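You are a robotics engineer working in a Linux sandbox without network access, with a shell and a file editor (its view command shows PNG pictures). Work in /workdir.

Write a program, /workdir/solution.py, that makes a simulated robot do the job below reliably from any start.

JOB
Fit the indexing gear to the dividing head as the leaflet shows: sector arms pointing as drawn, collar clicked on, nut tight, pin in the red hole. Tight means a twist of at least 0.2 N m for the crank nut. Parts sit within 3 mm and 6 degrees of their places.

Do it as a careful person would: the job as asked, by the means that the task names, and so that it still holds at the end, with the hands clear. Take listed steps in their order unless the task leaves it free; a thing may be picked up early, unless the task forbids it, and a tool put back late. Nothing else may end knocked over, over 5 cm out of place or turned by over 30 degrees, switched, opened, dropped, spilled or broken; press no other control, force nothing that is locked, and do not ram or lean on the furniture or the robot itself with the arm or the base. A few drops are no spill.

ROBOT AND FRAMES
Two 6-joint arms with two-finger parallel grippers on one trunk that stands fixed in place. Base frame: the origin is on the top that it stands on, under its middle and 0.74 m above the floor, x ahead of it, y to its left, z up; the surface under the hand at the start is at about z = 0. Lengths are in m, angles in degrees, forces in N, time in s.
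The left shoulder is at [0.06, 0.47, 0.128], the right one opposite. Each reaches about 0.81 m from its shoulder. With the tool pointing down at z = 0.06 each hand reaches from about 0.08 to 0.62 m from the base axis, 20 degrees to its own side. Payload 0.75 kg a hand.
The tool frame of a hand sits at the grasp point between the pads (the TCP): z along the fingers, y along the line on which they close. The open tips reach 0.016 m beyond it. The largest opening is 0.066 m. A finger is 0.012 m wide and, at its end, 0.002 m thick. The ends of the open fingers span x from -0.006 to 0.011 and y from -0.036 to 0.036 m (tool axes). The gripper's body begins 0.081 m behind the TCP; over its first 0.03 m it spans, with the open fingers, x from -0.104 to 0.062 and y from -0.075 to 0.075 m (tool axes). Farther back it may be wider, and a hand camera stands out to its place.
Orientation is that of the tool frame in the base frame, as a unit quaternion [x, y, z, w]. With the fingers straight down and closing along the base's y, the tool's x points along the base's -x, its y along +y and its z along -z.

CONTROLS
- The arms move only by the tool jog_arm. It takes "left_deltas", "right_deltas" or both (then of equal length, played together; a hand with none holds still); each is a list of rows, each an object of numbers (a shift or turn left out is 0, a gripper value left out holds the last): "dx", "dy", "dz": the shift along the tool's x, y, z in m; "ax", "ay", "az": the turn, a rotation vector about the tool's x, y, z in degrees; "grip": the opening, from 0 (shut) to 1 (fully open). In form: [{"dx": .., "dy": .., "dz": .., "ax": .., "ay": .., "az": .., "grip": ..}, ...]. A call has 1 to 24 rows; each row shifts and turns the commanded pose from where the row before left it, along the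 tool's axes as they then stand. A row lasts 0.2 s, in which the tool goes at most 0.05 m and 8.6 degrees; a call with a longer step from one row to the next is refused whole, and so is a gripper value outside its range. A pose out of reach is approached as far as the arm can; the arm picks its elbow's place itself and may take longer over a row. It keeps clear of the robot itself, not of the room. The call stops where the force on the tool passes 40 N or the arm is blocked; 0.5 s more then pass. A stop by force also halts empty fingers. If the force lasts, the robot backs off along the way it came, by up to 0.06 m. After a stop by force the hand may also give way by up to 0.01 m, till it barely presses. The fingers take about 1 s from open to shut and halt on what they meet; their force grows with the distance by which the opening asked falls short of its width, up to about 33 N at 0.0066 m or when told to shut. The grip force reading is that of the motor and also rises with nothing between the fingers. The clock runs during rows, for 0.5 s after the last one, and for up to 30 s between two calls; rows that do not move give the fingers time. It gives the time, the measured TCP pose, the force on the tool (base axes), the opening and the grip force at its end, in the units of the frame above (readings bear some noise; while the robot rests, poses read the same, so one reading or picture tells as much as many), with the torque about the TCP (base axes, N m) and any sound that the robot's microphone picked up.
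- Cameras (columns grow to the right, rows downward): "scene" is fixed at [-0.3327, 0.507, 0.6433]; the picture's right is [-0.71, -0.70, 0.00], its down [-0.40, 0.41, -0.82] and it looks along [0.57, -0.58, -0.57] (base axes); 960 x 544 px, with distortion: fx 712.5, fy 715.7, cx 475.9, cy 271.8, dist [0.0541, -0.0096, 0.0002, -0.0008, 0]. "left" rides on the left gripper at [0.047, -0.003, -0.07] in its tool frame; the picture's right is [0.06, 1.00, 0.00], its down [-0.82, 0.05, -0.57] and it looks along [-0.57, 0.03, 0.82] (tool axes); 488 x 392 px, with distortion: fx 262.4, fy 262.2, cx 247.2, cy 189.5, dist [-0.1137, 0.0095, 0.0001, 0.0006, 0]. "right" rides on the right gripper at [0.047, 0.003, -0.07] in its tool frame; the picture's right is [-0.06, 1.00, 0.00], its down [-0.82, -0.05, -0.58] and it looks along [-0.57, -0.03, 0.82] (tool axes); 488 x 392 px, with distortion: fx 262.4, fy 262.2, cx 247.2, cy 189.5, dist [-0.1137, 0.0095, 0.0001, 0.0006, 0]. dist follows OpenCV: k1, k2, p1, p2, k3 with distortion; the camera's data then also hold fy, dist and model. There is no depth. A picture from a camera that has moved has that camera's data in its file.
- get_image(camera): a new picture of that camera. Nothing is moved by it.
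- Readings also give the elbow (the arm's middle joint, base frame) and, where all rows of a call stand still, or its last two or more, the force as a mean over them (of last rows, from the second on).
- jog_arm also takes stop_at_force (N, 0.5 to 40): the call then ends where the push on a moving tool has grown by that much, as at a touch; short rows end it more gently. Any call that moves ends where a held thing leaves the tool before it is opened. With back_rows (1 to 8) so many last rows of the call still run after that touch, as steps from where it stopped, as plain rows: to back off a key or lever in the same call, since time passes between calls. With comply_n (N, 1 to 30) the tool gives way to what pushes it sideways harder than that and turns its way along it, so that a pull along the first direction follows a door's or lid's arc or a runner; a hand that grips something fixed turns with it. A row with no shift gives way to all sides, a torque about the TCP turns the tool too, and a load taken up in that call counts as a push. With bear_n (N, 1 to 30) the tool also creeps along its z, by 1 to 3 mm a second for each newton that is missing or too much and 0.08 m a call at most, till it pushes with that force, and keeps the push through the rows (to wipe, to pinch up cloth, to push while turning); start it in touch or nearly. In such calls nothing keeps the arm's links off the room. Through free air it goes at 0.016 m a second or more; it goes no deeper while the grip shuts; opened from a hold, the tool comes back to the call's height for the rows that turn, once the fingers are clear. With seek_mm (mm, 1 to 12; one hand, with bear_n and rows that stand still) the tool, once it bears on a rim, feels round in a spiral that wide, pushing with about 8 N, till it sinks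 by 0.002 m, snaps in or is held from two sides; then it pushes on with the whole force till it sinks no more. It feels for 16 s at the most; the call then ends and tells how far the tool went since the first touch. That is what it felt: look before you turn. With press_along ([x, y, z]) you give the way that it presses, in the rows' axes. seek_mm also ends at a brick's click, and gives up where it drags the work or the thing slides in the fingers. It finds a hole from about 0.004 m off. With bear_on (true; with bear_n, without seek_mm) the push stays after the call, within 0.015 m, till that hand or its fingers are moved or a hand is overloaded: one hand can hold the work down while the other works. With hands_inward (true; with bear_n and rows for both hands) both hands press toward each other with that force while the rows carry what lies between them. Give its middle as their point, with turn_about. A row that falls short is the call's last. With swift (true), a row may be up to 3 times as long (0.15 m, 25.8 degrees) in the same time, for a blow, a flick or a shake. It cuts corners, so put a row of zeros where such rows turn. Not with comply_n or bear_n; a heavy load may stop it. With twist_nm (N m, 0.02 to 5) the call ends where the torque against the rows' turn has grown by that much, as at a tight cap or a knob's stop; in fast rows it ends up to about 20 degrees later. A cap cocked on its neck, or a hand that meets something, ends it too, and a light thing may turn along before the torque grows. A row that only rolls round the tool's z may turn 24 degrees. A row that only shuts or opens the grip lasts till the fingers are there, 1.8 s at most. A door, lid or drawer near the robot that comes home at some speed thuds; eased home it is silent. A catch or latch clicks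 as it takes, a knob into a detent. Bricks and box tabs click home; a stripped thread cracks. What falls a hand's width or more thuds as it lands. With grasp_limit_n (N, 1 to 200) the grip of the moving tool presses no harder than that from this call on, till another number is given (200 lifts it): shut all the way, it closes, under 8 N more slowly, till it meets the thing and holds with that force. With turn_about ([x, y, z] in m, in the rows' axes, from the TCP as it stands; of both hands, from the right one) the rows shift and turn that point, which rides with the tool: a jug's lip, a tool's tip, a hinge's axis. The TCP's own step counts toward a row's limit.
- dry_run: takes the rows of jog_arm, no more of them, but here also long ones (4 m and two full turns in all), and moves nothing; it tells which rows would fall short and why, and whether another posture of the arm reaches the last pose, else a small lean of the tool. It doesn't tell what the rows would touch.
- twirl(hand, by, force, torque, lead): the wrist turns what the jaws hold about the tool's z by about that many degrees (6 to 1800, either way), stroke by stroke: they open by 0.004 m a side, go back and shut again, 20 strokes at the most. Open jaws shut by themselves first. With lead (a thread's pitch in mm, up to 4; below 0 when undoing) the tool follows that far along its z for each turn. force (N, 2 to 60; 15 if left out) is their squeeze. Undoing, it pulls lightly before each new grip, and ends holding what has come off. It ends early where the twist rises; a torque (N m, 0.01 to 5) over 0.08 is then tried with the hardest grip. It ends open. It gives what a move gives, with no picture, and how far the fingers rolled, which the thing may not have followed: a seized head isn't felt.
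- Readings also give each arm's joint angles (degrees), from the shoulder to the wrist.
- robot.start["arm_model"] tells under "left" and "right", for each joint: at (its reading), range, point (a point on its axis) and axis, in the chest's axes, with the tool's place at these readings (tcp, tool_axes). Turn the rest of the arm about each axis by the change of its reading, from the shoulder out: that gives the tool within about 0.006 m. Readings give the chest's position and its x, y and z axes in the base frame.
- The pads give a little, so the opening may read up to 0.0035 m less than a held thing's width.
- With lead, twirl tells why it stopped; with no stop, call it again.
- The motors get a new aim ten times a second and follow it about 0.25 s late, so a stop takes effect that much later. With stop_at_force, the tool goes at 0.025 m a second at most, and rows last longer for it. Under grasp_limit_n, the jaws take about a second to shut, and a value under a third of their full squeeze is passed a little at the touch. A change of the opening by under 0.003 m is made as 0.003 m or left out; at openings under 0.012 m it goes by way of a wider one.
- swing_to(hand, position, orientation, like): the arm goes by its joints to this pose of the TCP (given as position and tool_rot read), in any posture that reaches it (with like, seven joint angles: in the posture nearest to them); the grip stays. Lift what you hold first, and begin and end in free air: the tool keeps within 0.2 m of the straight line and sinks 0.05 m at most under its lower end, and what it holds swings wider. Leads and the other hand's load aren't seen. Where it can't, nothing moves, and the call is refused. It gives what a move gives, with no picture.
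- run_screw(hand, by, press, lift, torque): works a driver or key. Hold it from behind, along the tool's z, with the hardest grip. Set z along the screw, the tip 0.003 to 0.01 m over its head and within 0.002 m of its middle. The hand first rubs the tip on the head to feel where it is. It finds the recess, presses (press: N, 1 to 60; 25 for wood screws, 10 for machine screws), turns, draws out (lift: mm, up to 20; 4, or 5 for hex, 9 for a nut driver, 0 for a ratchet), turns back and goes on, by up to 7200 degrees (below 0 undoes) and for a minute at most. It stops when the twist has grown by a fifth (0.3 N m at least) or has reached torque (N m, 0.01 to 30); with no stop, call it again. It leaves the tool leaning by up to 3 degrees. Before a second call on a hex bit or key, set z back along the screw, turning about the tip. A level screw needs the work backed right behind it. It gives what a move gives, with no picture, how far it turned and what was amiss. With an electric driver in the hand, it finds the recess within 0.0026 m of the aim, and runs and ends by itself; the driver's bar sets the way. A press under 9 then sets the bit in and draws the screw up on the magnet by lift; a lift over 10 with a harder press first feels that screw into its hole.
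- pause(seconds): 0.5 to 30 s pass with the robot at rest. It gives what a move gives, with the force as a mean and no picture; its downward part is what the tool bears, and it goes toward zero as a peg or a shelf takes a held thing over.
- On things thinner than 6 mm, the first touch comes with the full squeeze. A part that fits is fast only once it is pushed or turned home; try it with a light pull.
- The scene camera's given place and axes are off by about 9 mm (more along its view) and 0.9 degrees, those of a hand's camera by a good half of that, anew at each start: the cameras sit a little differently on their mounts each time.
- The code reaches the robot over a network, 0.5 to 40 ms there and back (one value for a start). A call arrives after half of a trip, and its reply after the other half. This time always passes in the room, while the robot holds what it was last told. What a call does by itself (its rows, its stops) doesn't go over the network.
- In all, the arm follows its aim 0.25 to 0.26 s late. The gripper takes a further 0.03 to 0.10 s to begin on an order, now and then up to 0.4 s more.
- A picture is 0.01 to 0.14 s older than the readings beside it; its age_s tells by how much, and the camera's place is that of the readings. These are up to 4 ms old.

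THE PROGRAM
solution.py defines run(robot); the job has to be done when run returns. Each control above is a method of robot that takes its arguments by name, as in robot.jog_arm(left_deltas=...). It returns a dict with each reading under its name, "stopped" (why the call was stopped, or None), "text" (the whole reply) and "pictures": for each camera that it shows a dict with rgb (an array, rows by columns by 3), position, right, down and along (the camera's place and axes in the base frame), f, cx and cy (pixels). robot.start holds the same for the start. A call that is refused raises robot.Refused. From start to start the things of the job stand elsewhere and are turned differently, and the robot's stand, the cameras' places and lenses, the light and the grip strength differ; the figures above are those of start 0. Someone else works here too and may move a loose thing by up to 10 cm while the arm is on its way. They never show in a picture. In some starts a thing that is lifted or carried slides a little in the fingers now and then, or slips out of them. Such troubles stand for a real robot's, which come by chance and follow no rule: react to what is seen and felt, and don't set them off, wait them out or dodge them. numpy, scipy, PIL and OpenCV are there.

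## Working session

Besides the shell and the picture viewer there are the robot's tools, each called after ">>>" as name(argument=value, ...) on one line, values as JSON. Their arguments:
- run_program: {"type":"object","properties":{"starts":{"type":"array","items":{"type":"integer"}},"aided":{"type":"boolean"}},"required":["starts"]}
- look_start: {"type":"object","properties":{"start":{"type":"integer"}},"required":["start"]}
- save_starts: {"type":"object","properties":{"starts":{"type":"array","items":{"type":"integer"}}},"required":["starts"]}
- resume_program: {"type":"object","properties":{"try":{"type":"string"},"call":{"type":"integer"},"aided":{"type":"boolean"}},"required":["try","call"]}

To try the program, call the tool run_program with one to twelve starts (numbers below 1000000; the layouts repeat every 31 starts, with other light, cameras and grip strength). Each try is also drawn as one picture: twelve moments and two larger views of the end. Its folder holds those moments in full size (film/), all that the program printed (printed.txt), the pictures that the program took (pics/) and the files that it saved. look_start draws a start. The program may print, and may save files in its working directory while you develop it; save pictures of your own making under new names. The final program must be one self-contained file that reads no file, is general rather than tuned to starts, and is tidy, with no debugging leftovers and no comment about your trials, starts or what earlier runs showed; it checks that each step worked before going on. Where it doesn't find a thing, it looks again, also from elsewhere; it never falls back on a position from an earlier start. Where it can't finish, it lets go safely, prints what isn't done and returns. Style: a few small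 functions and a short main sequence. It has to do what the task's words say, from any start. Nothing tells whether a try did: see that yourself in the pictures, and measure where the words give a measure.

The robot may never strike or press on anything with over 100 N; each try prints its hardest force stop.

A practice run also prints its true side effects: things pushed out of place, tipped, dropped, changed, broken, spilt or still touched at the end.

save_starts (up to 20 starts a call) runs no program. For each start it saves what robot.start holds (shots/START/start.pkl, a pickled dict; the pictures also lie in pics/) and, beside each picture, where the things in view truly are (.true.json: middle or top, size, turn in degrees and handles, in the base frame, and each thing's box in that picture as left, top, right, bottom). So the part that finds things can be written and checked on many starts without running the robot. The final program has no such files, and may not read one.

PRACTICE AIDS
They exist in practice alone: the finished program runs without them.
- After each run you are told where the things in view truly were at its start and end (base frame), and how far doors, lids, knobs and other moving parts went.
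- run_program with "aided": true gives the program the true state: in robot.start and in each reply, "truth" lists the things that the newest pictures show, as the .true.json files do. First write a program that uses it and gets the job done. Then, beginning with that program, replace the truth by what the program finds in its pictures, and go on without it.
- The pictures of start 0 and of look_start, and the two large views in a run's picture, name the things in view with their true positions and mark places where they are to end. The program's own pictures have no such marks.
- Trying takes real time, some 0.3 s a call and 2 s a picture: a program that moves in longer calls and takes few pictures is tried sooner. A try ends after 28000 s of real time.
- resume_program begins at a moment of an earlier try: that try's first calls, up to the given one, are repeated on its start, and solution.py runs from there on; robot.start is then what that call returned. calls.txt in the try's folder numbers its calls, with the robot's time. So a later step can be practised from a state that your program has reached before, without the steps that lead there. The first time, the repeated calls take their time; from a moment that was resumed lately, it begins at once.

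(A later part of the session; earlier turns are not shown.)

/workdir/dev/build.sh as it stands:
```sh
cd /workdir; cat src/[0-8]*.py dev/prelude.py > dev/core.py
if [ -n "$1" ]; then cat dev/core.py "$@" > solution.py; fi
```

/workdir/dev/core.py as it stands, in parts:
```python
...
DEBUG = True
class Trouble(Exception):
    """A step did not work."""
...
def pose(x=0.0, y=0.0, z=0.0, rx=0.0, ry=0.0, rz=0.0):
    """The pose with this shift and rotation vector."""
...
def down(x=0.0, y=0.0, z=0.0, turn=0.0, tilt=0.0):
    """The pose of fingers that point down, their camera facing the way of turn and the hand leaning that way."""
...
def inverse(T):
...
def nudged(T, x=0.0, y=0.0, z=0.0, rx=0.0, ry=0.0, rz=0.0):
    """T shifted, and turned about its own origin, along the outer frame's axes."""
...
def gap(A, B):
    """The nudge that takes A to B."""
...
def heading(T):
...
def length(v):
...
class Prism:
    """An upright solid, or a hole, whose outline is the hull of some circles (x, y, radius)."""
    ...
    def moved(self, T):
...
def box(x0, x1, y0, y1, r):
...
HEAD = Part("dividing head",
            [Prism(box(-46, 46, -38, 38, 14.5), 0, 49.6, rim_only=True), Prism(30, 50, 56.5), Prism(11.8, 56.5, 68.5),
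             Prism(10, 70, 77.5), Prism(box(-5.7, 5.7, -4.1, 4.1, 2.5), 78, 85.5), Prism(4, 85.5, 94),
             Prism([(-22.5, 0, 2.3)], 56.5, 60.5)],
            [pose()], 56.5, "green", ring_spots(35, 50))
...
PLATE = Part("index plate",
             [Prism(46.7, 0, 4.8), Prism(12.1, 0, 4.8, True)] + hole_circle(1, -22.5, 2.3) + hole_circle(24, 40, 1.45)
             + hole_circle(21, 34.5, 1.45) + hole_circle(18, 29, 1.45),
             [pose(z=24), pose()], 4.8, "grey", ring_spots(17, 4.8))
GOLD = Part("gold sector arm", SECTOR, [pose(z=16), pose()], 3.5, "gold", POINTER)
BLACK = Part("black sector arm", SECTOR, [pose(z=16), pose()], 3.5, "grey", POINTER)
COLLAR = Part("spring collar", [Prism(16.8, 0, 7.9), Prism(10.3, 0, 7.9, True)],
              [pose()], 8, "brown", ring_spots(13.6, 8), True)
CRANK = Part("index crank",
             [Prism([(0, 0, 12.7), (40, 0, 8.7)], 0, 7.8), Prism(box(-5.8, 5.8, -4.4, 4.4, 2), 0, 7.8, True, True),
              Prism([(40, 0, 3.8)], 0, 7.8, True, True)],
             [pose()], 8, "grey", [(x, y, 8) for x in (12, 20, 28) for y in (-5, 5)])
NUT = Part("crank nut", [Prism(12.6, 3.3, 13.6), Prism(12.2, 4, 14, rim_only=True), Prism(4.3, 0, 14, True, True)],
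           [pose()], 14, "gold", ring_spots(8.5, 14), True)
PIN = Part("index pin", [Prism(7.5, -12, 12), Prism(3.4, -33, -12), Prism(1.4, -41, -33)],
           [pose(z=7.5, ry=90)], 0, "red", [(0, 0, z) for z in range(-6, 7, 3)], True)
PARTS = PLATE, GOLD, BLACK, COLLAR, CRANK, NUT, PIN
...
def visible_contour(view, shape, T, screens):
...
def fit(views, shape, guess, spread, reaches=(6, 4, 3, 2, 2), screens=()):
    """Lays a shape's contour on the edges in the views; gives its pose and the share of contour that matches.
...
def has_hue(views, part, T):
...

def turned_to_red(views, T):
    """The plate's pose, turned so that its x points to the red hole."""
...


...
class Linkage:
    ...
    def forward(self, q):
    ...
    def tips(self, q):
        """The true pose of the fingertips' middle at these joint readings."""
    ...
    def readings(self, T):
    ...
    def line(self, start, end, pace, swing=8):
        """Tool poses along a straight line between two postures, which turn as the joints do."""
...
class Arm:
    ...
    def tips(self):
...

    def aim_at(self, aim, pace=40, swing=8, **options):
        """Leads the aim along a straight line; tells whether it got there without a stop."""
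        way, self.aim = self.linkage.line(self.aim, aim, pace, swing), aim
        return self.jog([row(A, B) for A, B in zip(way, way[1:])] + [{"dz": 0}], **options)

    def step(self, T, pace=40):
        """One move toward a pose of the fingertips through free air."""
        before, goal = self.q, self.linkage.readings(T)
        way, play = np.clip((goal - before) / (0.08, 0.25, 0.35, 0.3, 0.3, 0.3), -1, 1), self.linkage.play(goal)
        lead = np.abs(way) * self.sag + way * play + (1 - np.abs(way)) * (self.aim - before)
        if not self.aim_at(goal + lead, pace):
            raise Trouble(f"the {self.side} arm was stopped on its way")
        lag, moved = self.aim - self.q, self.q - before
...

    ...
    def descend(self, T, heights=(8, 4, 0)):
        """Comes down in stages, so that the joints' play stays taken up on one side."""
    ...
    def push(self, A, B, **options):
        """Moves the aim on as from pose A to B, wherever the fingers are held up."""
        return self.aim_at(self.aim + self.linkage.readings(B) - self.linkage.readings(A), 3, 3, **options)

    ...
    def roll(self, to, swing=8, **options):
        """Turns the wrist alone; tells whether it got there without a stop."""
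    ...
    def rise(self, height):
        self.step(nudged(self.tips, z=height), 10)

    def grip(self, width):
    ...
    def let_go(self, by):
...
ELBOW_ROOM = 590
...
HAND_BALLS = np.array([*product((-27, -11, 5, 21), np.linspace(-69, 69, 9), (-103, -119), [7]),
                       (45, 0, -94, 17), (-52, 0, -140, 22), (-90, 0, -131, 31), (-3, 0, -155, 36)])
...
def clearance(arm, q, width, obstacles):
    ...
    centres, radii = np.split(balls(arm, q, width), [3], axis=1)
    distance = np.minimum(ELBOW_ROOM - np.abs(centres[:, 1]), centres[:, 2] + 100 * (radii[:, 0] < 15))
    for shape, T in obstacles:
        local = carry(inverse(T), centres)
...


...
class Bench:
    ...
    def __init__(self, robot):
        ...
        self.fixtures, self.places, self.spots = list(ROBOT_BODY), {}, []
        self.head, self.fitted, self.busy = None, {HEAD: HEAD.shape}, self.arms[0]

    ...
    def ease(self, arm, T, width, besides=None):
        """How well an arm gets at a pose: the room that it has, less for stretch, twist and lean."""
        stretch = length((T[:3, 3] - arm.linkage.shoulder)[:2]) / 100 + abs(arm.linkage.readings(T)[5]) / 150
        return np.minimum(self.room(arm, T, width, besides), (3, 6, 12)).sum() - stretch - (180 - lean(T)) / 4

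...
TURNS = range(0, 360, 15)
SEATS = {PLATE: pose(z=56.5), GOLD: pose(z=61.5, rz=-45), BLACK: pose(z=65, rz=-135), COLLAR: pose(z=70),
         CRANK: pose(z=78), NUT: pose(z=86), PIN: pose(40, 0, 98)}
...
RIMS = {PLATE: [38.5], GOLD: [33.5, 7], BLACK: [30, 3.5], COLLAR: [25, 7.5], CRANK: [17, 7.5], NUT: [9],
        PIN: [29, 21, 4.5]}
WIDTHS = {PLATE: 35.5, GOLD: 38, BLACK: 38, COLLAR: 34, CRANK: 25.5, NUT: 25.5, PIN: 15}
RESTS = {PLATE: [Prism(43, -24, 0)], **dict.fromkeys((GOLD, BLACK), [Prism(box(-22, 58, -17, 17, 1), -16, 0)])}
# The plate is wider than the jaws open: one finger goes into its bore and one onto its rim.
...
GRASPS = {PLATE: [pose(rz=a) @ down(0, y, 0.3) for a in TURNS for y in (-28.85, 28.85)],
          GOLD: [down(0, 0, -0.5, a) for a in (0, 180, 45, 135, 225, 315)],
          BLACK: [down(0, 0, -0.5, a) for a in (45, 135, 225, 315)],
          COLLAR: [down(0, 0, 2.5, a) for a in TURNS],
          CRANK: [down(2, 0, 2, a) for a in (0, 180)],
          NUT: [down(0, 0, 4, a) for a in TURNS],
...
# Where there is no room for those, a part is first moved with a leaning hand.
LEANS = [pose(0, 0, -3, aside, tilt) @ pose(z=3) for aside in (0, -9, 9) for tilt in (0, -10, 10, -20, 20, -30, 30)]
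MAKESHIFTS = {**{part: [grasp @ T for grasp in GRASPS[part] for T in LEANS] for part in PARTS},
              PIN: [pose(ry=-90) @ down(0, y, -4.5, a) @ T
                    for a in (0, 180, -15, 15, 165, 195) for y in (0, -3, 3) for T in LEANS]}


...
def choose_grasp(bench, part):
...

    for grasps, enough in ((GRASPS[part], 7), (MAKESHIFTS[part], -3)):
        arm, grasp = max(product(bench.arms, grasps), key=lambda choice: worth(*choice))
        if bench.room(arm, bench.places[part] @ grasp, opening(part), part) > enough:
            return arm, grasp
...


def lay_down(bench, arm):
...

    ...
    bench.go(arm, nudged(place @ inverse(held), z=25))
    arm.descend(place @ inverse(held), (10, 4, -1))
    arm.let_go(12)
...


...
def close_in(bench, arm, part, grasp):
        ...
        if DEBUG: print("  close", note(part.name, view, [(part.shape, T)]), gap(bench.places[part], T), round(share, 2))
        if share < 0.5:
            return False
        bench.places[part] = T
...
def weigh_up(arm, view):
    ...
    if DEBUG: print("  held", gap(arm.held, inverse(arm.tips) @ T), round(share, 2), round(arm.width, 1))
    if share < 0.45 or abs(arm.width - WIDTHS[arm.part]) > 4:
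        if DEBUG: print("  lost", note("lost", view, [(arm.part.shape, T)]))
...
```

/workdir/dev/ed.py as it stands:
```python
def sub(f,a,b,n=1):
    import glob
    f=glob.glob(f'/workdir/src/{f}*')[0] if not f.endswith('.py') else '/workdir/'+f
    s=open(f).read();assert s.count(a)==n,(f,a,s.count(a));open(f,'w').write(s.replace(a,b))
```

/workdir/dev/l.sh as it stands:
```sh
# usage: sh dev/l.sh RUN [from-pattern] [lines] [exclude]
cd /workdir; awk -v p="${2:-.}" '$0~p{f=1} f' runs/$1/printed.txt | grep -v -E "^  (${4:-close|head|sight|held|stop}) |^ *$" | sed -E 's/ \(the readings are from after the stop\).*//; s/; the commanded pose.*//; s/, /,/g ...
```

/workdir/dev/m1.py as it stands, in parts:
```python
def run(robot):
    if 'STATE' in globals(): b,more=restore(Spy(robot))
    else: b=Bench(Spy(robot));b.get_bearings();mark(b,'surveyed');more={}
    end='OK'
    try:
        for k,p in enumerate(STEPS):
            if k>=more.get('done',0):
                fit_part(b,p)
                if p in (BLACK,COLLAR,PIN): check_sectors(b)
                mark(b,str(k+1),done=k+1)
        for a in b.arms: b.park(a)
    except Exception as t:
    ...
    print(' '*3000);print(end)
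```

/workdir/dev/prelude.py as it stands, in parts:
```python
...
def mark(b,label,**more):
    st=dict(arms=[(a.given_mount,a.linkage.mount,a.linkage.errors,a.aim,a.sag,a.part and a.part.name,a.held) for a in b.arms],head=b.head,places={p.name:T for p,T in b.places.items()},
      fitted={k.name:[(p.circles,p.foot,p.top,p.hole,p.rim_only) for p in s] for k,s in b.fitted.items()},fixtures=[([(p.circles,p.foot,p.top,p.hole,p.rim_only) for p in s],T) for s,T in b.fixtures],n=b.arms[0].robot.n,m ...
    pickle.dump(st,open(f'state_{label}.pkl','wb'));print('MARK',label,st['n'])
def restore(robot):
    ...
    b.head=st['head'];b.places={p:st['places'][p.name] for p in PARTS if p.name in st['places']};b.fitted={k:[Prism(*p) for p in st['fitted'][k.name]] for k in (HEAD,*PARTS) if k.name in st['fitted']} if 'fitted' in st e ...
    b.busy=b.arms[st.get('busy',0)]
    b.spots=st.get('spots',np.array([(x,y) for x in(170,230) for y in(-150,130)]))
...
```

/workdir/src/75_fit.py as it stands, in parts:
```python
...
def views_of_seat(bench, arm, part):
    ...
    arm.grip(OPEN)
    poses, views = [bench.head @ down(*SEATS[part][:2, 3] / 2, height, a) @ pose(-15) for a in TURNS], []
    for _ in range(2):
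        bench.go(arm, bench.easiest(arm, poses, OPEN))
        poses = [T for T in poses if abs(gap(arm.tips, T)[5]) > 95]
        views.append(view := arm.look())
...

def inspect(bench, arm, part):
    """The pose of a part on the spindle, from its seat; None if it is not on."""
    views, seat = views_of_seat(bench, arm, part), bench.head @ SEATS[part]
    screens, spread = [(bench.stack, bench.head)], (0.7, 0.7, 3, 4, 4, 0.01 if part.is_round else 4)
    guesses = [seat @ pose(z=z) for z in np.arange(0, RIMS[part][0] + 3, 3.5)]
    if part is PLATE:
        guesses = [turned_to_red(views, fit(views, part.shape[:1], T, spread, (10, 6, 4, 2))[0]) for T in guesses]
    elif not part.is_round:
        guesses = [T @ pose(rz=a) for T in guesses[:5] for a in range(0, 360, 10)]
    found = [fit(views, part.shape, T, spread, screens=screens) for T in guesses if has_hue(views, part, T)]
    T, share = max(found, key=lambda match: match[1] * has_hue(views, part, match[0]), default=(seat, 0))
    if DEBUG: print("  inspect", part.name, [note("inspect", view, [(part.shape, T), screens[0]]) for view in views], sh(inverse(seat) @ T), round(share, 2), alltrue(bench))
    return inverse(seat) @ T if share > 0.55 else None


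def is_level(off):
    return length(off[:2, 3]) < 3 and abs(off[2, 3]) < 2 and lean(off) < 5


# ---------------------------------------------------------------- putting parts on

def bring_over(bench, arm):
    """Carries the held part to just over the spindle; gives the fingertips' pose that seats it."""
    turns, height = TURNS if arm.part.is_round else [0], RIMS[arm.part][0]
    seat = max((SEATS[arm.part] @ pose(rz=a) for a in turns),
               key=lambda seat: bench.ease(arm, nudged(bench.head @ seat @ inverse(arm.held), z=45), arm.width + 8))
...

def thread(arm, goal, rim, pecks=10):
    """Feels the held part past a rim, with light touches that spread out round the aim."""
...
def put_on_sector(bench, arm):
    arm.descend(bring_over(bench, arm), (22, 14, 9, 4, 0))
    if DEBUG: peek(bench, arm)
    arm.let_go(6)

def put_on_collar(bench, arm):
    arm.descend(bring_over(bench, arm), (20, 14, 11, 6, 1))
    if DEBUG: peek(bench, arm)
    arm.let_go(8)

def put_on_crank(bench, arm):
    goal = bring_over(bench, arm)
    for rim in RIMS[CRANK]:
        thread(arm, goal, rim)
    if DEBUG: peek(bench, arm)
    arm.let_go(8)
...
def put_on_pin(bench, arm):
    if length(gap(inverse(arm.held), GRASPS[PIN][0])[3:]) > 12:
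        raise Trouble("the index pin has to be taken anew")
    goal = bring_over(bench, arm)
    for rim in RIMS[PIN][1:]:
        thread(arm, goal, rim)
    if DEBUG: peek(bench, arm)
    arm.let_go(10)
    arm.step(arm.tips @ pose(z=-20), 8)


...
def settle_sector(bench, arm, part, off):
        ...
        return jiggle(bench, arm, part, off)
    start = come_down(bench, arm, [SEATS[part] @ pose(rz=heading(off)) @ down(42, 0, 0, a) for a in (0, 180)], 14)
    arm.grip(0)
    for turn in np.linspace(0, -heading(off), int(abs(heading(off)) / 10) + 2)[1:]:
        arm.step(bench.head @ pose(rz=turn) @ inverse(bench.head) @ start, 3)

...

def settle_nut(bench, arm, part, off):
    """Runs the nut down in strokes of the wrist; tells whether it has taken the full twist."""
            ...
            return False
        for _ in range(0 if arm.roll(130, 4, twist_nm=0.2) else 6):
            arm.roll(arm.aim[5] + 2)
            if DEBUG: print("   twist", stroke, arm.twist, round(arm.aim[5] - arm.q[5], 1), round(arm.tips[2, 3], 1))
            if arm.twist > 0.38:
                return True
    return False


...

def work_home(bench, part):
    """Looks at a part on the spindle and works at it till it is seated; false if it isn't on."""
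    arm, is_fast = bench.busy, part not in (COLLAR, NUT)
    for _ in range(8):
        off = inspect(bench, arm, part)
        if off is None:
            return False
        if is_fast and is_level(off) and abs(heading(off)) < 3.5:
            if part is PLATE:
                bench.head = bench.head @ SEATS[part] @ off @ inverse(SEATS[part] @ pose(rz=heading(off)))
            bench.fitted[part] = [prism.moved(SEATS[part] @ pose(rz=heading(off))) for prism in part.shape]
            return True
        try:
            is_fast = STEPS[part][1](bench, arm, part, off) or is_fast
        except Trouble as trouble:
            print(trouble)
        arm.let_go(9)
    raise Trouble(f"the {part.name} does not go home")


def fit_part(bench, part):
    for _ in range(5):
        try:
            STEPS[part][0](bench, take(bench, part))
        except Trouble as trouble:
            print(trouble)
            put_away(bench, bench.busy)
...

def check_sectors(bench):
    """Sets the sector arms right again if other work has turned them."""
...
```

```bash
cd /workdir && python3 - <<'E'
import glob,re,collections,numpy as np
D=collections.defaultdict(list)
for f in glob.glob('runs/03[24]*/printed.txt'):
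    p=None
    for l in open(f):
        if l.startswith('take '): p=l[5:15]
        m=re.match(r'  (close|held) .*\] ([\d.]+)',l)
        if m: D[p,m[1]].append(float(m[2]))
for k,v in sorted(D.items()): print(k,len(v),np.percentile(v,[0,5,20,50,100]).round(2))
E
cat > /tmp/e.py <<'E'
from ed import sub
sub('25','[(0, 0, 12.7), (40, 0, 8.7)]','[(0, 0, 12.9), (40, 0, 8.8)]')
sub('25','Prism(12.6, 3.3, 13.6), Prism(12.2, 4, 14, rim_only=True), Prism(4.3, 0, 14, True, True)]','Prism(12.7, 3.3, 13.9), Prism(4.3, 0, 14, True, True)]')
sub('50','''        """One move toward a pose of the fingertips through free air."""
        before, goal = self.q, self.linkage.readings(T)
        way, play = np.clip((goal - before) / (0.08, 0.25, 0.35, 0.3, 0.3, 0.3), -1, 1), self.linkage.play(goal)
        lead = np.abs(way) * self.sag + way * play + (1 - np.abs(way)) * (self.aim - before)
        if not self.aim_at(goal + lead, pace):
''','''        """One move toward a pose of the fingertips; the play is taken up first, so that they set off straight."""
        before, goal = self.q, self.linkage.readings(T)
        way, play = np.clip((goal - before) / (0.08, 0.25, 0.35, 0.3, 0.3, 0.3), -1, 1), self.linkage.play(goal)
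        lead = np.abs(way) * self.sag + way * play + (1 - np.abs(way)) * (self.aim - before)
        if not self.aim_at(before + lead, goal + lead, pace=pace):
''')
sub('50','''    def aim_at(self, aim, pace=40, swing=8, **options):
        """Leads the aim along a straight line; tells whether it got there without a stop."""
        way, self.aim = self.linkage.line(self.aim, aim, pace, swing), aim
''','''    def aim_at(self, *aims, pace=40, swing=8, **options):
        """Leads the aim along straight lines; tells whether it got there without a stop."""
        way = [self.linkage.forward(self.aim)]
        for aim in aims:
            way += list(self.linkage.line(self.aim, aim, pace, swing)[1:])
            self.aim = aim
''')
sub('50','''self.linkage.readings(A), 3, 3, **options)''','''self.linkage.readings(A), pace=3, swing=3, **options)''')
sub('50','''        self.step(nudged(self.tips, z=height), 10)
''','''        start = self.tips
        for z in [z for z in (3, 10) if z < height] + [height]:
            self.step(nudged(start, z=z), 10 if z > 10 else 4)
            if DEBUG > 1: print("    rise", gap(start, self.tips)[:3])
''')
sub('55','''    distance = np.minimum(ELBOW_ROOM - np.abs(centres[:, 1]), centres[:, 2] + 100 * (radii[:, 0] < 15))
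''','''    distance = ELBOW_ROOM - np.abs(centres[:, 1])
    distance[:len(HAND_BALLS)] = np.minimum(distance, centres[:, 2])[:len(HAND_BALLS)]
''')
sub('60','''        stretch = length((T[:3, 3] - arm.linkage.shoulder)[:2]) / 100 + abs(arm.linkage.readings(T)[5]) / 150
''','''        stretch = abs(length((T[:3, 3] - arm.linkage.shoulder)[:2]) - 350) / 100 + abs(arm.linkage.readings(T)[5]) / 150
''')
sub('60','''        self.head, self.fitted, self.busy = None, {HEAD: HEAD.shape}, self.arms[0]''','''        self.head, self.fitted, self.askew, self.busy = None, {HEAD: HEAD.shape}, {}, self.arms[0]''')
sub('70','box(-22, 58, -17, 17, 1)','box(-22, 44, -17, 17, 1)')
sub('70','''LEANS = [pose(0, 0, -3, aside, tilt) @ pose(z=3) for aside in (0, -9, 9) for tilt in (0, -10, 10, -20, 20, -30, 30)]
MAKESHIFTS = {**{part: [grasp @ T for grasp in GRASPS[part] for T in LEANS] for part in PARTS},
              PIN: [pose(ry=-90) @ down(0, y, -4.5, a) @ T
                    for a in (0, 180, -15, 15, 165, 195) for y in (0, -3, 3) for T in LEANS]}
''','''TILTS = [pose(z=-3, ry=tilt) @ pose(z=3) for tilt in (0, -10, 10, -20, 20, -30, 30)]
LEANS = [pose(z=-abs(aside) / 6, rx=aside) @ T for aside in (0, -9, 9) for T in TILTS]
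MAKESHIFTS = {**{part: [grasp @ T for grasp in GRASPS[part] for T in (TILTS if part.face < 6 else LEANS)] for part in PARTS},
              PIN: [pose(ry=-90) @ down(0, y, -4.5, a) @ T
                    for a in (0, 180, -15, 15, 165, 195) for y in (0, -3, 3) for T in LEANS]}
''')
sub('70','(10, 4, -1))','(10, 4, 0.5))')
sub('70','''        if share < 0.5:
            return False''','''        if share < enough(part):
            return False''')
sub('70','''share < 0.45 or''','''share < enough(arm.part) or''')
sub('70','''    for grasps, enough in ((GRASPS[part], 7), (MAKESHIFTS[part], -3)):''','''    for grasps, needed in ((GRASPS[part], 7), (MAKESHIFTS[part], -3)):''')
sub('70','part) > enough:','part) > needed:')
sub('35','''def turned_to_red(''','''def enough(part):
    """The share of its contour by which a part is known; the pin's bright shaft hardly shows against the bench."""
    return 0.38 if part is PIN else 0.55


def turned_to_red(''')
s=open('src/75_fit.py').read()
a=s.index('def inspect(');b=s.index('def is_level(')
s=s[:a]+'''def inspect(bench, arm, part):
    """The pose of a part on the spindle, from its seat; None if it is not on. Once seated, it can only turn."""
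    def evidence(T, share):
        return (share - 0.4) * np.sqrt(sum(len(visible_contour(view, part.shape, T, screens)) for view in views))

    views, seat, screens = views_of_seat(bench, arm, part), bench.head @ SEATS[part], [(bench.stack, bench.head)]
    loose = 0.01 if part in bench.askew else 1
    spread = (0.7, 0.7, 3 * loose, 4 * loose, 4 * loose, 0.01 if part.is_round else 4)
    guesses = [seat @ pose(z=z) for z in np.arange(0, (RIMS[part][0] + 3) * loose, 3.5)]
    if part is PLATE:
        guesses = [turned_to_red(views, fit(views, part.shape[:1], T, spread, (10, 6, 4, 2))[0]) for T in guesses]
    elif not part.is_round:
        guesses = [T @ pose(rz=a) for T in guesses[:5] for a in range(0, 360, 10)]
    found = [fit(views, part.shape, T, spread, screens=screens) for T in guesses if has_hue(views, part, T)]
    found = [(T, share) for T, share in found if share > 0.55 and has_hue(views, part, T)]
    if DEBUG: T, share = max(found, key=lambda match: evidence(*match), default=(seat, 0)); print("  inspect", part.name, [note("inspect", view, [(part.shape, T), screens[0]]) for view in views], sh(inverse(seat) @ T), round(share, 2), alltrue(bench))
    return inverse(seat) @ max(found, key=lambda match: evidence(*match))[0] if found else None


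'''+s[b:]
open('src/75_fit.py','w').write(s)
sub('75','''height, a) @ pose(-15) for a in TURNS]''','''height, a) for a in TURNS]''')
sub('75','''[5]) > 95]''','''[5]) > 125]''')
sub('75','''def bring_over(bench, arm):''','''def bring_over(bench, arm, turns=(0,), askew=0):''')
sub('75','''    """Carries the held part to just over the spindle; gives the fingertips' pose that seats it."""
    turns, height = TURNS if arm.part.is_round else [0], RIMS[arm.part][0]
    seat = max((SEATS[arm.part] @ pose(rz=a) for a in turns),''','''    """Carries the held part to just over its place, in the easiest of turns; gives the tips' pose that seats it."""
    height = RIMS[arm.part][0]
    seat = max((pose(rz=askew) @ SEATS[arm.part] @ pose(rz=a) for a in turns),''')
sub('75','''    arm.descend(bring_over(bench, arm), (22, 14, 9, 4, 0))
    if DEBUG: peek(bench, arm)
    arm.let_go(6)''','''    arm.descend(bring_over(bench, arm), (22, 14, 9, 4, 0.5))
    if DEBUG: peek(bench, arm)
    arm.let_go(20)''')
sub('75','''    arm.descend(bring_over(bench, arm), (20, 14, 11, 6, 1))
    if DEBUG: peek(bench, arm)
    arm.let_go(8)''','''    clear_of_knobs = heading(inverse(arm.held)) * -1 + np.arange(0, 360, 90)
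    arm.descend(bring_over(bench, arm, clear_of_knobs), (20, 14, 11, 6, 1))
    if DEBUG: peek(bench, arm)
    arm.let_go(20)'''.replace('heading(inverse(arm.held)) * -1 + np.arange(0, 360, 90)','np.arange(0, 360, 90) - heading(inverse(arm.held))'))
sub('75','''    if DEBUG: peek(bench, arm)
    arm.let_go(8)''','''    if DEBUG: peek(bench, arm)
    arm.let_go(20)''')
sub('75','''    goal = bring_over(bench, arm)
    arm.descend(goal, (10, 8, 6.5))
    if DEBUG: peek(bench, arm)
    arm.let_go(10)''','''    arm.descend(bring_over(bench, arm, TURNS), (10, 8, 6.5))
    if DEBUG: peek(bench, arm)
    arm.let_go(20)''')
sub('75','''    if length(gap(inverse(arm.held), GRASPS[PIN][0])[3:]) > 12:
        raise Trouble("the index pin has to be taken anew")
    goal = bring_over(bench, arm)
    for rim in RIMS[PIN][1:]:
        thread(arm, goal, rim)
    if DEBUG: peek(bench, arm)
    arm.let_go(10)
    arm.step(arm.tips @ pose(z=-20), 8)
''','''    """Feels the pin through the crank, which has some play on its flats, and then into the red hole."""
    goal = bring_over(bench, arm, TURNS, bench.askew[CRANK])
    thread(arm, goal, RIMS[PIN][1])
    arm.descend(goal, [10])
    thread(arm, round_spindle(bench, goal, bench.askew[PLATE] - bench.askew[CRANK]), RIMS[PIN][2])
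    if DEBUG: peek(bench, arm)
    arm.let_go(14)
''')
sub('75','''def thread(''','''def round_spindle(bench, T, turn):
    return bench.head @ pose(rz=turn) @ inverse(bench.head) @ T


def thread(''')
sub('75','''bench.head @ pose(rz=turn) @ inverse(bench.head) @ start''','''round_spindle(bench, start, turn)''')
sub('75','''    start = come_down(bench, arm, [SEATS[part] @ pose(rz=heading(off)) @ down(42, 0, 0, a) for a in (0, 180)], 14)
''','''    pointer = SEATS[part] @ pose(rz=heading(off)) @ pose(42)
    start = come_down(bench, arm, [pointer @ down(turn=a) @ T for a in (0, 180) for T in TILTS], 14)
''')
sub('75','''        for _ in range(0 if arm.roll(130, 4, twist_nm=0.2) else 6):
            arm.roll(arm.aim[5] + 2)
            if DEBUG: print("   twist", stroke, arm.twist, round(arm.aim[5] - arm.q[5], 1), round(arm.tips[2, 3], 1))
            if arm.twist > 0.38:
                return True
    return False
''','''        if not arm.roll(130, 4, twist_nm=0.2) and tighten(arm) > 0.3:
            return True
    return False
''')
sub('75','''def settle_nut(''','''def tighten(arm):
    """Turns on till the fingers slip; gives the twist reached, of which under 0.1 N m is the wrist's friction."""
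    twists = []
    for _ in range(7):
        arm.roll(arm.aim[5] + 2)
        twists.append(arm.twist)
    if DEBUG: print("   twist", twists, round(arm.aim[5] - arm.q[5], 1), round(arm.tips[2, 3], 1))
    return np.mean(sorted(twists)[-3:])


def settle_nut(''')
s=open('src/75_fit.py').read()
a=s.index('def work_home(');b=s.index('def fit_part(')
s=s[:a]+'''def work_home(bench, part):
    """Looks at a part on the spindle and works at it till it is seated; false if it isn't on."""
    arm, is_fast = bench.busy, part not in (COLLAR, NUT)
    for _ in range(8):
        try:
            off = inspect(bench, arm, part)
            if off is None:
                return False
            if is_fast and is_level(off) and abs(heading(off)) < (5 if part is CRANK else 3):
                add_to_stack(bench, part, off)
                return True
            is_fast = STEPS[part][1](bench, arm, part, off) or is_fast
        except Trouble as trouble:
            print(trouble)
        arm.let_go(10)
    raise Trouble(f"the {part.name} does not go home")


def add_to_stack(bench, part, off):
    place = SEATS[part] @ pose(rz=heading(off))
    if part is PLATE:
        bench.head = bench.head @ SEATS[part] @ off @ inverse(place)
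    bench.fitted[part], bench.askew[part] = [prism.moved(place) for prism in part.shape], heading(off)


'''+s[b:]
a=s.index('def check_sectors(')
s=s[:a]+'''def check_again(bench, *parts):
    """Sets parts right again if other work has turned them."""
    for part in parts:
        del bench.fitted[part]
        if not work_home(bench, part):
            raise Trouble(f"the {part.name} is not to be seen")


'''
open('src/75_fit.py','w').write(s)
sub('dev/m1.py','''                if p in (BLACK,COLLAR,PIN): check_sectors(b)
''','''                check_again(b,*{BLACK:[GOLD,BLACK],COLLAR:[GOLD,BLACK],NUT:[GOLD,BLACK,CRANK],PIN:[GOLD,BLACK]}.get(p,[]))
''')
sub('dev/prelude.py','''spots=b.spots)''','''spots=b.spots,askew={p.name:a for p,a in b.askew.items()})''')
sub('dev/prelude.py','''    b.busy=b.arms''','''    b.askew={p:st['askew'][p.name] for p in PARTS if p.name in st.get('askew',{})}
    for a in b.arms: a.is_shut=a.part is not None
    b.busy=b.arms''')
sub('50','''if DEBUG > 1: print("    rise"''','''if DEBUG and z == 3: print("  rise"''')
E
./py /tmp/e.py;sh dev/build.sh dev/m1.py; sed -i 's/close|head|sight|held|stop/close|head|sight|held|stop|rise/' dev/l.sh
```

```text
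('black sect', 'close') 44 [0.   0.64 0.7  0.72 0.89]
('black sect', 'held') 12 [0.64 0.68 0.72 0.79 0.85]
('crank nut ', 'close') 3 [0.9  0.9  0.91 0.93 0.93]
('crank nut ', 'held') 2 [0.82 0.83 0.84 0.88 0.93]
('gold secto', 'close') 27 [0.75 0.75 0.79 0.81 0.86]
('gold secto', 'held') 18 [0.62 0.65 0.7  0.78 0.82]
('index cran', 'close') 42 [0.83 0.84 0.88 0.89 0.94]
('index cran', 'held') 4 [0.82 0.82 0.83 0.86 0.91]
('index pin ', 'close') 46 [0.34 0.42 0.45 0.56 0.71]
('index pin ', 'held') 2 [0.7  0.7  0.7  0.7  0.71]
('index plat', 'close') 30 [0.77 0.79 0.82 0.86 0.94]
('index plat', 'held') 20 [0.66 0.68 0.72 0.78 0.85]
('spring col', 'close') 58 [0.   0.33 0.36 0.38 0.98]
('spring col', 'held') 7 [0.93 0.94 0.95 0.96 0.98]
```

>>> run_program(starts=[4,5,6,8,9,10], aided=true)

```text
start 4: the program ran to its end; ended at 1124 s after 610 calls; force stops 0; side effects: none; picture: runs/036_start4/film.png
truly, at the start (base frame, m): index plate middle [0.314, 0.237, 0.027], turned -79.0 degrees; gold sector arm middle [0.291, -0.232, 0.022], turned -70.0 degrees; black sector arm middle [0.319, -0.307, 0.022], turned -70.0 degrees; index crank middle [0.078, -0.108, 0.004], turned -99.0 degrees; index pin middle [0.214, -0.167, 0.008], turned 141.0 degrees; spring collar middle [0.359, 0.08, 0.004], turned 15.0 degrees; crank nut middle [0.048, 0.165, 0.007], turned -54.0 degrees; leaflet middle [0.505, 0.073, 0.133], turned -88.0 degrees; disc rest middle [0.314, 0.237, 0.012], turned -114.0 degrees; arm rest middle [0.304, -0.266, 0.008], turned -70.0 degrees; pin block middle [0.11, -0.3, 0.015], turned -90.0 degrees
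truly, at the end (base frame, m): index plate middle [0.19, 0.01, 0.059], turned -91.0 degrees; gold sector arm middle [0.181, 0.0, 0.067], turned -134.0 degrees; black sector arm middle [0.181, 0.02, 0.071], turned 136.0 degrees; index crank middle [0.19, -0.008, 0.082], turned -91.0 degrees; index pin middle [0.189, -0.03, 0.083], turned 149.0 degrees; spring collar middle [0.19, 0.01, 0.074], turned -27.0 degrees; crank nut middle [0.19, 0.01, 0.093], turned -46.0 degrees; arm rest middle [0.305, -0.265, 0.008], turned -70.0 degrees; disc rest middle [0.314, 0.237, 0.012], turned -114.0 degrees; pin block middle [0.11, -0.3, 0.015], turned -90.0 degrees; leaflet middle [0.505, 0.073, 0.133], turned -88.0 degrees
                                                                                                                                                                                                                                                                                                                                                                                                                                                                                                                                                                                                                                                                                                                                                                                                                                                                                                                                                                                                                                                                                                                                                                                                                                                                                                                                                                                                                                                                                                                                                                                                                                                                                                                                          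                                                                                                                                                                                                                                                                                                                                                                                                                                                                                                                                                                                                                                                                                                                                                                                                                                                      
OK

start 5: the program ran to its end; ended at 1076 s after 572 calls; force stops 0; side effects: none; picture: runs/036_start5/film.png
truly, at the start (base frame, m): index plate middle [0.292, 0.233, 0.027], turned -68.0 degrees; gold sector arm middle [0.308, -0.167, 0.022], turned -123.0 degrees; black sector arm middle [0.264, -0.234, 0.022], turned -123.0 degrees; index crank middle [0.199, 0.139, 0.004], turned -108.0 degrees; index pin middle [0.001, -0.29, 0.008], turned 164.0 degrees; spring collar middle [0.052, 0.191, 0.004], turned -13.0 degrees; crank nut middle [0.136, 0.308, 0.007], turned 136.0 degrees; disc rest middle [0.292, 0.233, 0.012], turned -103.0 degrees; leaflet middle [0.471, -0.006, 0.133], turned -90.0 degrees; arm rest middle [0.288, -0.198, 0.008], turned -123.0 degrees; pin block middle [0.11, -0.3, 0.015], turned -90.0 degrees
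truly, at the end (base frame, m): index plate middle [0.19, 0.01, 0.059], turned -90.0 degrees; gold sector arm middle [0.18, 0.0, 0.067], turned -135.0 degrees; black sector arm middle [0.181, 0.019, 0.071], turned 135.0 degrees; index crank middle [0.19, -0.008, 0.082], turned -91.0 degrees; index pin middle [0.19, -0.03, 0.083], turned 180.0 degrees; spring collar middle [0.19, 0.01, 0.074], turned -11.0 degrees; crank nut middle [0.19, 0.01, 0.093], turned 116.0 degrees; disc rest middle [0.292, 0.233, 0.012], turned -103.0 degrees; pin block middle [0.11, -0.3, 0.015], turned -90.0 degrees; arm rest middle [0.288, -0.197, 0.008], turned -123.0 degrees
                                                                                                                                                                                                                                                                                                                                                                                                                                                                                                                                                                                                                                                                                                                                                                                                                                                                                                                                                                                                                                                                                                                                                                                                                                                                                                                                                                                                                                                                                                                                                                                                                                                                                                                                                                                                      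                                                                                                                                                                                                                                                                                                                                                                                                                                                                                                                                                                                                                                                                                                                                                                                          
OK

start 6: the program ran to its end; ended at 1008 s after 549 calls; force stops 0; side effects: none; picture: runs/036_start6/film.png
truly, at the start (base frame, m): index plate middle [0.275, 0.133, 0.027], turned -76.0 degrees; gold sector arm middle [0.197, -0.203, 0.022], turned -81.0 degrees; black sector arm middle [0.209, -0.282, 0.022], turned -81.0 degrees; index crank middle [0.091, -0.081, 0.004], turned 105.0 degrees; index pin middle [0.061, -0.167, 0.008], turned -38.0 degrees; spring collar middle [0.165, 0.215, 0.004], turned -91.0 degrees; crank nut middle [0.132, 0.272, 0.007], turned 67.0 degrees; disc rest middle [0.275, 0.133, 0.012], turned -111.0 degrees; arm rest middle [0.203, -0.239, 0.008], turned -81.0 degrees; leaflet middle [0.515, -0.021, 0.133], turned -92.0 degrees; pin block middle [0.11, -0.3, 0.015], turned -90.0 degrees
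truly, at the end (base frame, m): index plate middle [0.19, 0.01, 0.059], turned -91.0 degrees; gold sector arm middle [0.18, 0.001, 0.067], turned -136.0 degrees; black sector arm middle [0.18, 0.02, 0.071], turned 135.0 degrees; index crank middle [0.19, -0.008, 0.082], turned -91.0 degrees; index pin middle [0.189, -0.03, 0.083], turned -163.0 degrees; spring collar middle [0.19, 0.01, 0.074], turned -120.0 degrees; crank nut middle [0.19, 0.01, 0.093], turned 47.0 degrees; arm rest middle [0.205, -0.236, 0.008], turned -81.0 degrees; pin block middle [0.11, -0.3, 0.015], turned -90.0 degrees; disc rest middle [0.275, 0.133, 0.012], turned -111.0 degrees
                                                                                                                                                                                                                                                                                                                                                                                                                                                                                                                                                                                                                                                                                                                                                                                                                                                                                                                                                                                                                                                                                                                                                                                                                                                                                                                                                                                                                                                                                                                                                                                                                                                                                                                                                                                                     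                                                                                                                                                                                                                                                                                                                                                                                                                                                                                                                                                                                                                                                                                                                                                                                           
OK

start 8: the program ran to its end; ended at 1260 s after 696 calls; force stops 0; side effects: none; picture: runs/036_start8/film.png
truly, at the start (base frame, m): index plate middle [0.235, 0.274, 0.027], turned -75.0 degrees; gold sector arm middle [0.256, -0.215, 0.022], turned -123.0 degrees; black sector arm middle [0.213, -0.283, 0.022], turned -123.0 degrees; index crank middle [0.225, 0.144, 0.004], turned -42.0 degrees; index pin middle [0.028, -0.201, 0.008], turned -125.0 degrees; spring collar middle [0.292, -0.031, 0.004], turned -92.0 degrees; crank nut middle [0.036, 0.21, 0.007], turned 127.0 degrees; leaflet middle [0.499, 0.084, 0.133], turned -94.0 degrees; arm rest middle [0.237, -0.246, 0.008], turned -123.0 degrees; disc rest middle [0.235, 0.274, 0.012], turned -110.0 degrees; pin block middle [0.11, -0.3, 0.015], turned -90.0 degrees
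truly, at the end (base frame, m): index plate middle [0.19, 0.01, 0.059], turned -91.0 degrees; gold sector arm middle [0.18, 0.0, 0.067], turned -135.0 degrees; black sector arm middle [0.181, 0.02, 0.071], turned 135.0 degrees; index crank middle [0.19, -0.008, 0.082], turned -91.0 degrees; index pin middle [0.189, -0.03, 0.083], turned 105.0 degrees; spring collar middle [0.19, 0.01, 0.074], turned -134.0 degrees; crank nut middle [0.19, 0.01, 0.093], turned 142.0 degrees; disc rest middle [0.235, 0.274, 0.012], turned -110.0 degrees; arm rest middle [0.237, -0.244, 0.008], turned -123.0 degrees; pin block middle [0.11, -0.3, 0.015], turned -90.0 degrees; leaflet middle [0.499, 0.084, 0.133], turned -94.0 degrees
                                                                                                                                                                                                                                                                                                                                                                                                                                                                                                                                                                                                                                                                                                                                                                                                                                                                                                                                                                                                                                                                                                                                                                                                                                                                                                                                                                                                                                                                                                                                                                                                                                                                                                                                         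                                                                                                                                                                                                                                                                                                                                                                                                                                                                                                                                                                                                                                                                                                                                                                                                                                                       
OK

start 9: the program ran to its end; ended at 1161 s after 610 calls; force stops 2, the hardest at 43 N; side effects: none; picture: runs/036_start9/film.png
truly, at the start (base frame, m): index plate middle [0.212, 0.176, 0.027], turned -24.0 degrees; gold sector arm middle [0.322, -0.207, 0.022], turned -115.0 degrees; black sector arm middle [0.288, -0.28, 0.022], turned -115.0 degrees; index crank middle [0.118, -0.178, 0.004], turned 20.0 degrees; index pin middle [0.083, -0.106, 0.008], turned 101.0 degrees; spring collar middle [0.118, 0.187, 0.004], turned 87.0 degrees; crank nut middle [0.057, 0.09, 0.007], turned 48.0 degrees; leaflet middle [0.406, 0.098, 0.133], turned -90.0 degrees; arm rest middle [0.306, -0.24, 0.008], turned -115.0 degrees; disc rest middle [0.212, 0.176, 0.012], turned -59.0 degrees; pin block middle [0.11, -0.3, 0.015], turned -90.0 degrees
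truly, at the end (base frame, m): index plate middle [0.19, 0.01, 0.059], turned -90.0 degrees; gold sector arm middle [0.181, 0.0, 0.067], turned -135.0 degrees; black sector arm middle [0.18, 0.02, 0.071], turned 135.0 degrees; index crank middle [0.19, -0.008, 0.082], turned -90.0 degrees; index pin middle [0.19, -0.03, 0.083], turned -178.0 degrees; spring collar middle [0.19, 0.01, 0.074], turned 43.0 degrees; crank nut middle [0.19, 0.01, 0.093], turned -62.0 degrees; arm rest middle [0.307, -0.241, 0.008], turned -115.0 degrees; pin block middle [0.11, -0.3, 0.015], turned -90.0 degrees; disc rest middle [0.212, 0.176, 0.012], turned -59.0 degrees; leaflet middle [0.406, 0.098, 0.133], turned -90.0 degrees
                                                                                                                                                                                                                                                                                                                                                                                                                                                                                                                                                                                                                                                                                                                                                                                                                                                                                                                                                                                                                                                                                                                                                                                                                                                                                                                                                                                                                                                                                                                                                                                                                                                                                                                                            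                                                                                                                                                                                                                                                                                                                                                                                                                                                                                                                                                                                                                                                                                                                                                                                                                                                    
OK

start 10: the program ran to its end; ended at 1181 s after 622 calls; force stops 1, the hardest at 47 N; side effects: none; picture: runs/036_start10/film.png
truly, at the start (base frame, m): index plate middle [0.206, 0.253, 0.027], turned -62.0 degrees; gold sector arm middle [0.273, -0.217, 0.022], turned -70.0 degrees; black sector arm middle [0.301, -0.292, 0.022], turned -70.0 degrees; index crank middle [0.125, -0.148, 0.004], turned -99.0 degrees; index pin middle [0.18, -0.235, 0.008], turned 5.0 degrees; spring collar middle [0.291, 0.143, 0.004], turned 20.0 degrees; crank nut middle [0.276, -0.009, 0.007], turned 51.0 degrees; arm rest middle [0.285, -0.251, 0.008], turned -70.0 degrees; leaflet middle [0.503, -0.093, 0.133], turned -92.0 degrees; pin block middle [0.11, -0.3, 0.015], turned -90.0 degrees; disc rest middle [0.206, 0.253, 0.012], turned -97.0 degrees
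truly, at the end (base frame, m): index plate middle [0.19, 0.01, 0.059], turned -91.0 degrees; gold sector arm middle [0.176, 0.011, 0.067], turned 178.0 degrees; black sector arm middle [0.18, 0.019, 0.071], turned 136.0 degrees; index crank middle [0.19, -0.008, 0.082], turned -91.0 degrees; index pin middle [0.189, -0.03, 0.083], turned 179.0 degrees; spring collar middle [0.19, 0.01, 0.074], turned -24.0 degrees; crank nut middle [0.19, 0.01, 0.093], turned 4.0 degrees; arm rest middle [0.288, -0.247, 0.008], turned -69.0 degrees; disc rest middle [0.206, 0.253, 0.012], turned -97.0 degrees; pin block middle [0.11, -0.3, 0.015], turned -90.0 degrees; leaflet middle [0.503, -0.093, 0.133], turned -92.0 degrees
                                                                                                                                                                                                                                                                                                                                                                                                                                                                                                                                                                                                                                                                                                                                                                                                                                                                                                                                                                                                                                                                                                                                                                                                                                                                                                                                                                                                                                                                                                                                                                                                                                                                                                                                           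                                                                                                                                                                                                                                                                                                                                                                                                                                                                                                                                                                                                                                                                                                                                                                                                                                                     
OK
```

```bash
cd /workdir && git init -q 2>/dev/null; printf 'runs\nshots\nstart*\n*.png\n*.pkl\n__pycache__\n' > .gitignore; git add -A >/dev/null 2>&1; git commit -qm "036: 5/6" 2>&1 | head -2; sh dev/l.sh 036_start10 "MARK 5" 22; echo; grep -B2 -A2 "passed its limit" runs/036_start9/printed.txt | cut -c1-130; cat runs/036*/printed.txt | grep twist | cut -c1-90; cat runs/036*/printed.txt | grep "  rise" | tr -d '[]' | awk '{r=sqrt($2*$2+$3*$3); printf "%.1f/%.1f ", r,$4}' | cut -c1-600
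```

```text
bash: line 265: git: command not found
MARK 5 309
take crank nut left [-65.6 41.7 67. -0.1 71.1 -30.3] 0 12.8
 peek 50 [0.1,0.2,6.3,-0,0.2,45] [([0.19,0.01,0.1],13,0,[0.093,0.107])]
 inspect crank nut [51,52] [0.1,0.3,7.5,1,0.5,-0] 0.84    cra(190,-8,82|-90,2)  nut(190,10,100|13,0)
 [429 jog_arm] stopped in row 12 (left hand): the torque grew by the amount asked
 twist [0.2,0.28,0.29,0.29,0.15,0.23,0.28] 1.8 88.6
 [441 jog_arm] stopped in row 5 (left hand): the torque grew by the amount asked
 twist [0.23,0.24,0.28,0.31,0.28,0.3,0.23] 1.7 88.5
 [454 jog_arm] stopped in row 6 (left hand): the torque grew by the amount asked
 twist [0.21,0.21,0.25,0.26,0.26,0.33,0.36] 2.6 88.2
 inspect crank nut [53,54] [-0,0.5,0.1,1.2,0.1,-0] 0.88    cra(189,-8,82|-92,0)  nut(190,10,93|3,0)
 inspect gold [55,56] [-0.3,0.1,0,-0,-0,-0.5] 0.73    cra(189,-8,82|-92,0)  nut(190,10,93|3,0)
 inspect black [57,58] [-0.5,0.1,0,0,-0,-1] 0.74    cra(189,-8,82|-92,0)  nut(190,10,93|3,0)
 inspect index crank [59,60] [-0.4,-0.1,0,-0,-0,-2] 0.86    cra(189,-8,82|-92,0)  nut(190,10,93|3,0)
MARK 6 492
take index pin right [ 42.9 -11.7 154.6 51.1 28.6 -102.4] 28 39.4
 peck 0 21 [-0.5 -0.1 13.9]
 peck 0 4.5 [-0.4 0.3 0.4]
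 peek 65 [-0.2,-1.1,0.3,0.8,0,178.8] [([0.189,-0.03,0.083],179,1,[0.057,0.11])]
 inspect index pin [66,67] [-0.7,-1.3,0.2,-1.2,0.9,0] 0.61    cra(190,-8,82|-91,0) pin(189,-30,83|179,0)  nut(190,10,93|3,0)
 inspect gold [68,69] [-0.3,-0.2,0,-0,-0,-0.2] 0.7    cra(190,-8,82|-91,0) pin(189,-30,83|179,0)  nut(190,10,93|3,0)
 inspect black [70,71] [0.1,-0.1,0,-0,-0,103.7] 0.76    cra(190,-8,82|-91,0) pin(189,-30,83|179,0)  nut(190,10,93|3,0)

  peek 67 [0.9, -1.2, 0.6, 0.4, 0.7, 179.6] [([0.189, -0.03, 0.084], -179.0, 2, [0.057, 0.11])]
  rise [-0.4 -0.9  0.1]
   [569 jog_arm] stopped in row 23 (right hand): the force on the tool passed its limit at 40 N (the readings are from after the s
  stop [63. 20. 86. 33. 75.  7.] [75. 26. 69.  1. 84. -1.]
the right arm was stopped on its way
--
  head [ 0.1 -1.   3.5  0.1  0.4 -0.7] 0.85
  inspect black sector arm [72, 73] [-0.5, 0.2, -0.0, -0.0, -0.0, 129.8] 0.78 pla(190,10,59|-91,0) gol(180,0,67|-135,0) bla(180,20
   [596 jog_arm] stopped in row 13 (right hand): the force on the tool passed its limit at 43 N (the readings are from after the s
  stop [ 70.   5. 115.  16.  28. 154.] [ 70.  12. 116.  16.  29. 154.]
the right arm was stopped on its way
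   twist [0.2, 0.28, 0.29, 0.29, 0.15, 0.23, 0.28] 1.8 88.6
   twist [0.23, 0.24, 0.28, 0.31, 0.28, 0.3, 0.23] 1.7 88.5
   twist [0.21, 0.21, 0.25, 0.26, 0.26, 0.33, 0.36] 2.6 88.2
   twist [0.27, 0.37, 0.37, 0.34, 0.34, 0.35, 0.39] 2.7 86.8
   twist [0.39, 0.3, 0.4, 0.27, 0.22, 0.26, 0.32] 2.2 90.2
   twist [0.39, 0.36, 0.38, 0.49, 0.37, 0.34, 0.37] 2.3 91.3
   twist [0.27, 0.36, 0.37, 0.42, 0.37, 0.38, 0.32] 2.3 87.4
   twist [0.29, 0.4, 0.4, 0.29, 0.29, 0.33, 0.29] 1.7 88.7
2.4/0.1 0.3/2.6 0.2/1.7 2.2/1.4 4.9/1.1 0.7/0.6 0.6/2.4 0.7/1.8 0.8/0.2 1.1/0.3 1.9/1.1 1.4/3.2 0.8/0.1 0.4/2.2 0.3/3.9 0.7/2.7 2.3/-1.2 0.0/3.3 2.5/1.7 0.4/2.6 0.7/4.9 1.7/1.1 1.2/-0.1 2.4/0.6 1.6/3.4 1.6/0.5 2.8/2.2 5.3/-0.3 0.3/0.9 0.3/1.4 0.8/1.3 1.3/2.1 0.1/0.1 0.5/4.9 2.0/1.2 0.9/2.6 1.0/3.1 0.2/3.4 1.4/1.5 2.3/0.7 1.2/2.4 0.1/0.3 1.8/0.3 0.2/6.5 1.4/0.4 0.5/3.1 1.0/1.3 2.6/0.3 0.8/2.7 2.4/0.7 0.4/2.6 2.8/0.4 0.9/1.6 0.0/-0.0 2.4/0.1 1.3/1.1 1.7/4.8 1.2/2.0 0.4/2.3 0.5/2.1 1.9/1.4 1.4/0.1 1.2/0.3 0.7/2.1 0.6/-0.2 2.2/0.4 1.7/0.1 1.4/0.4 1.7/1.1 0.3/1.7 0.1/0.1 1.1/1.5 0.1/2.6 2.2/1.9 0.8
```

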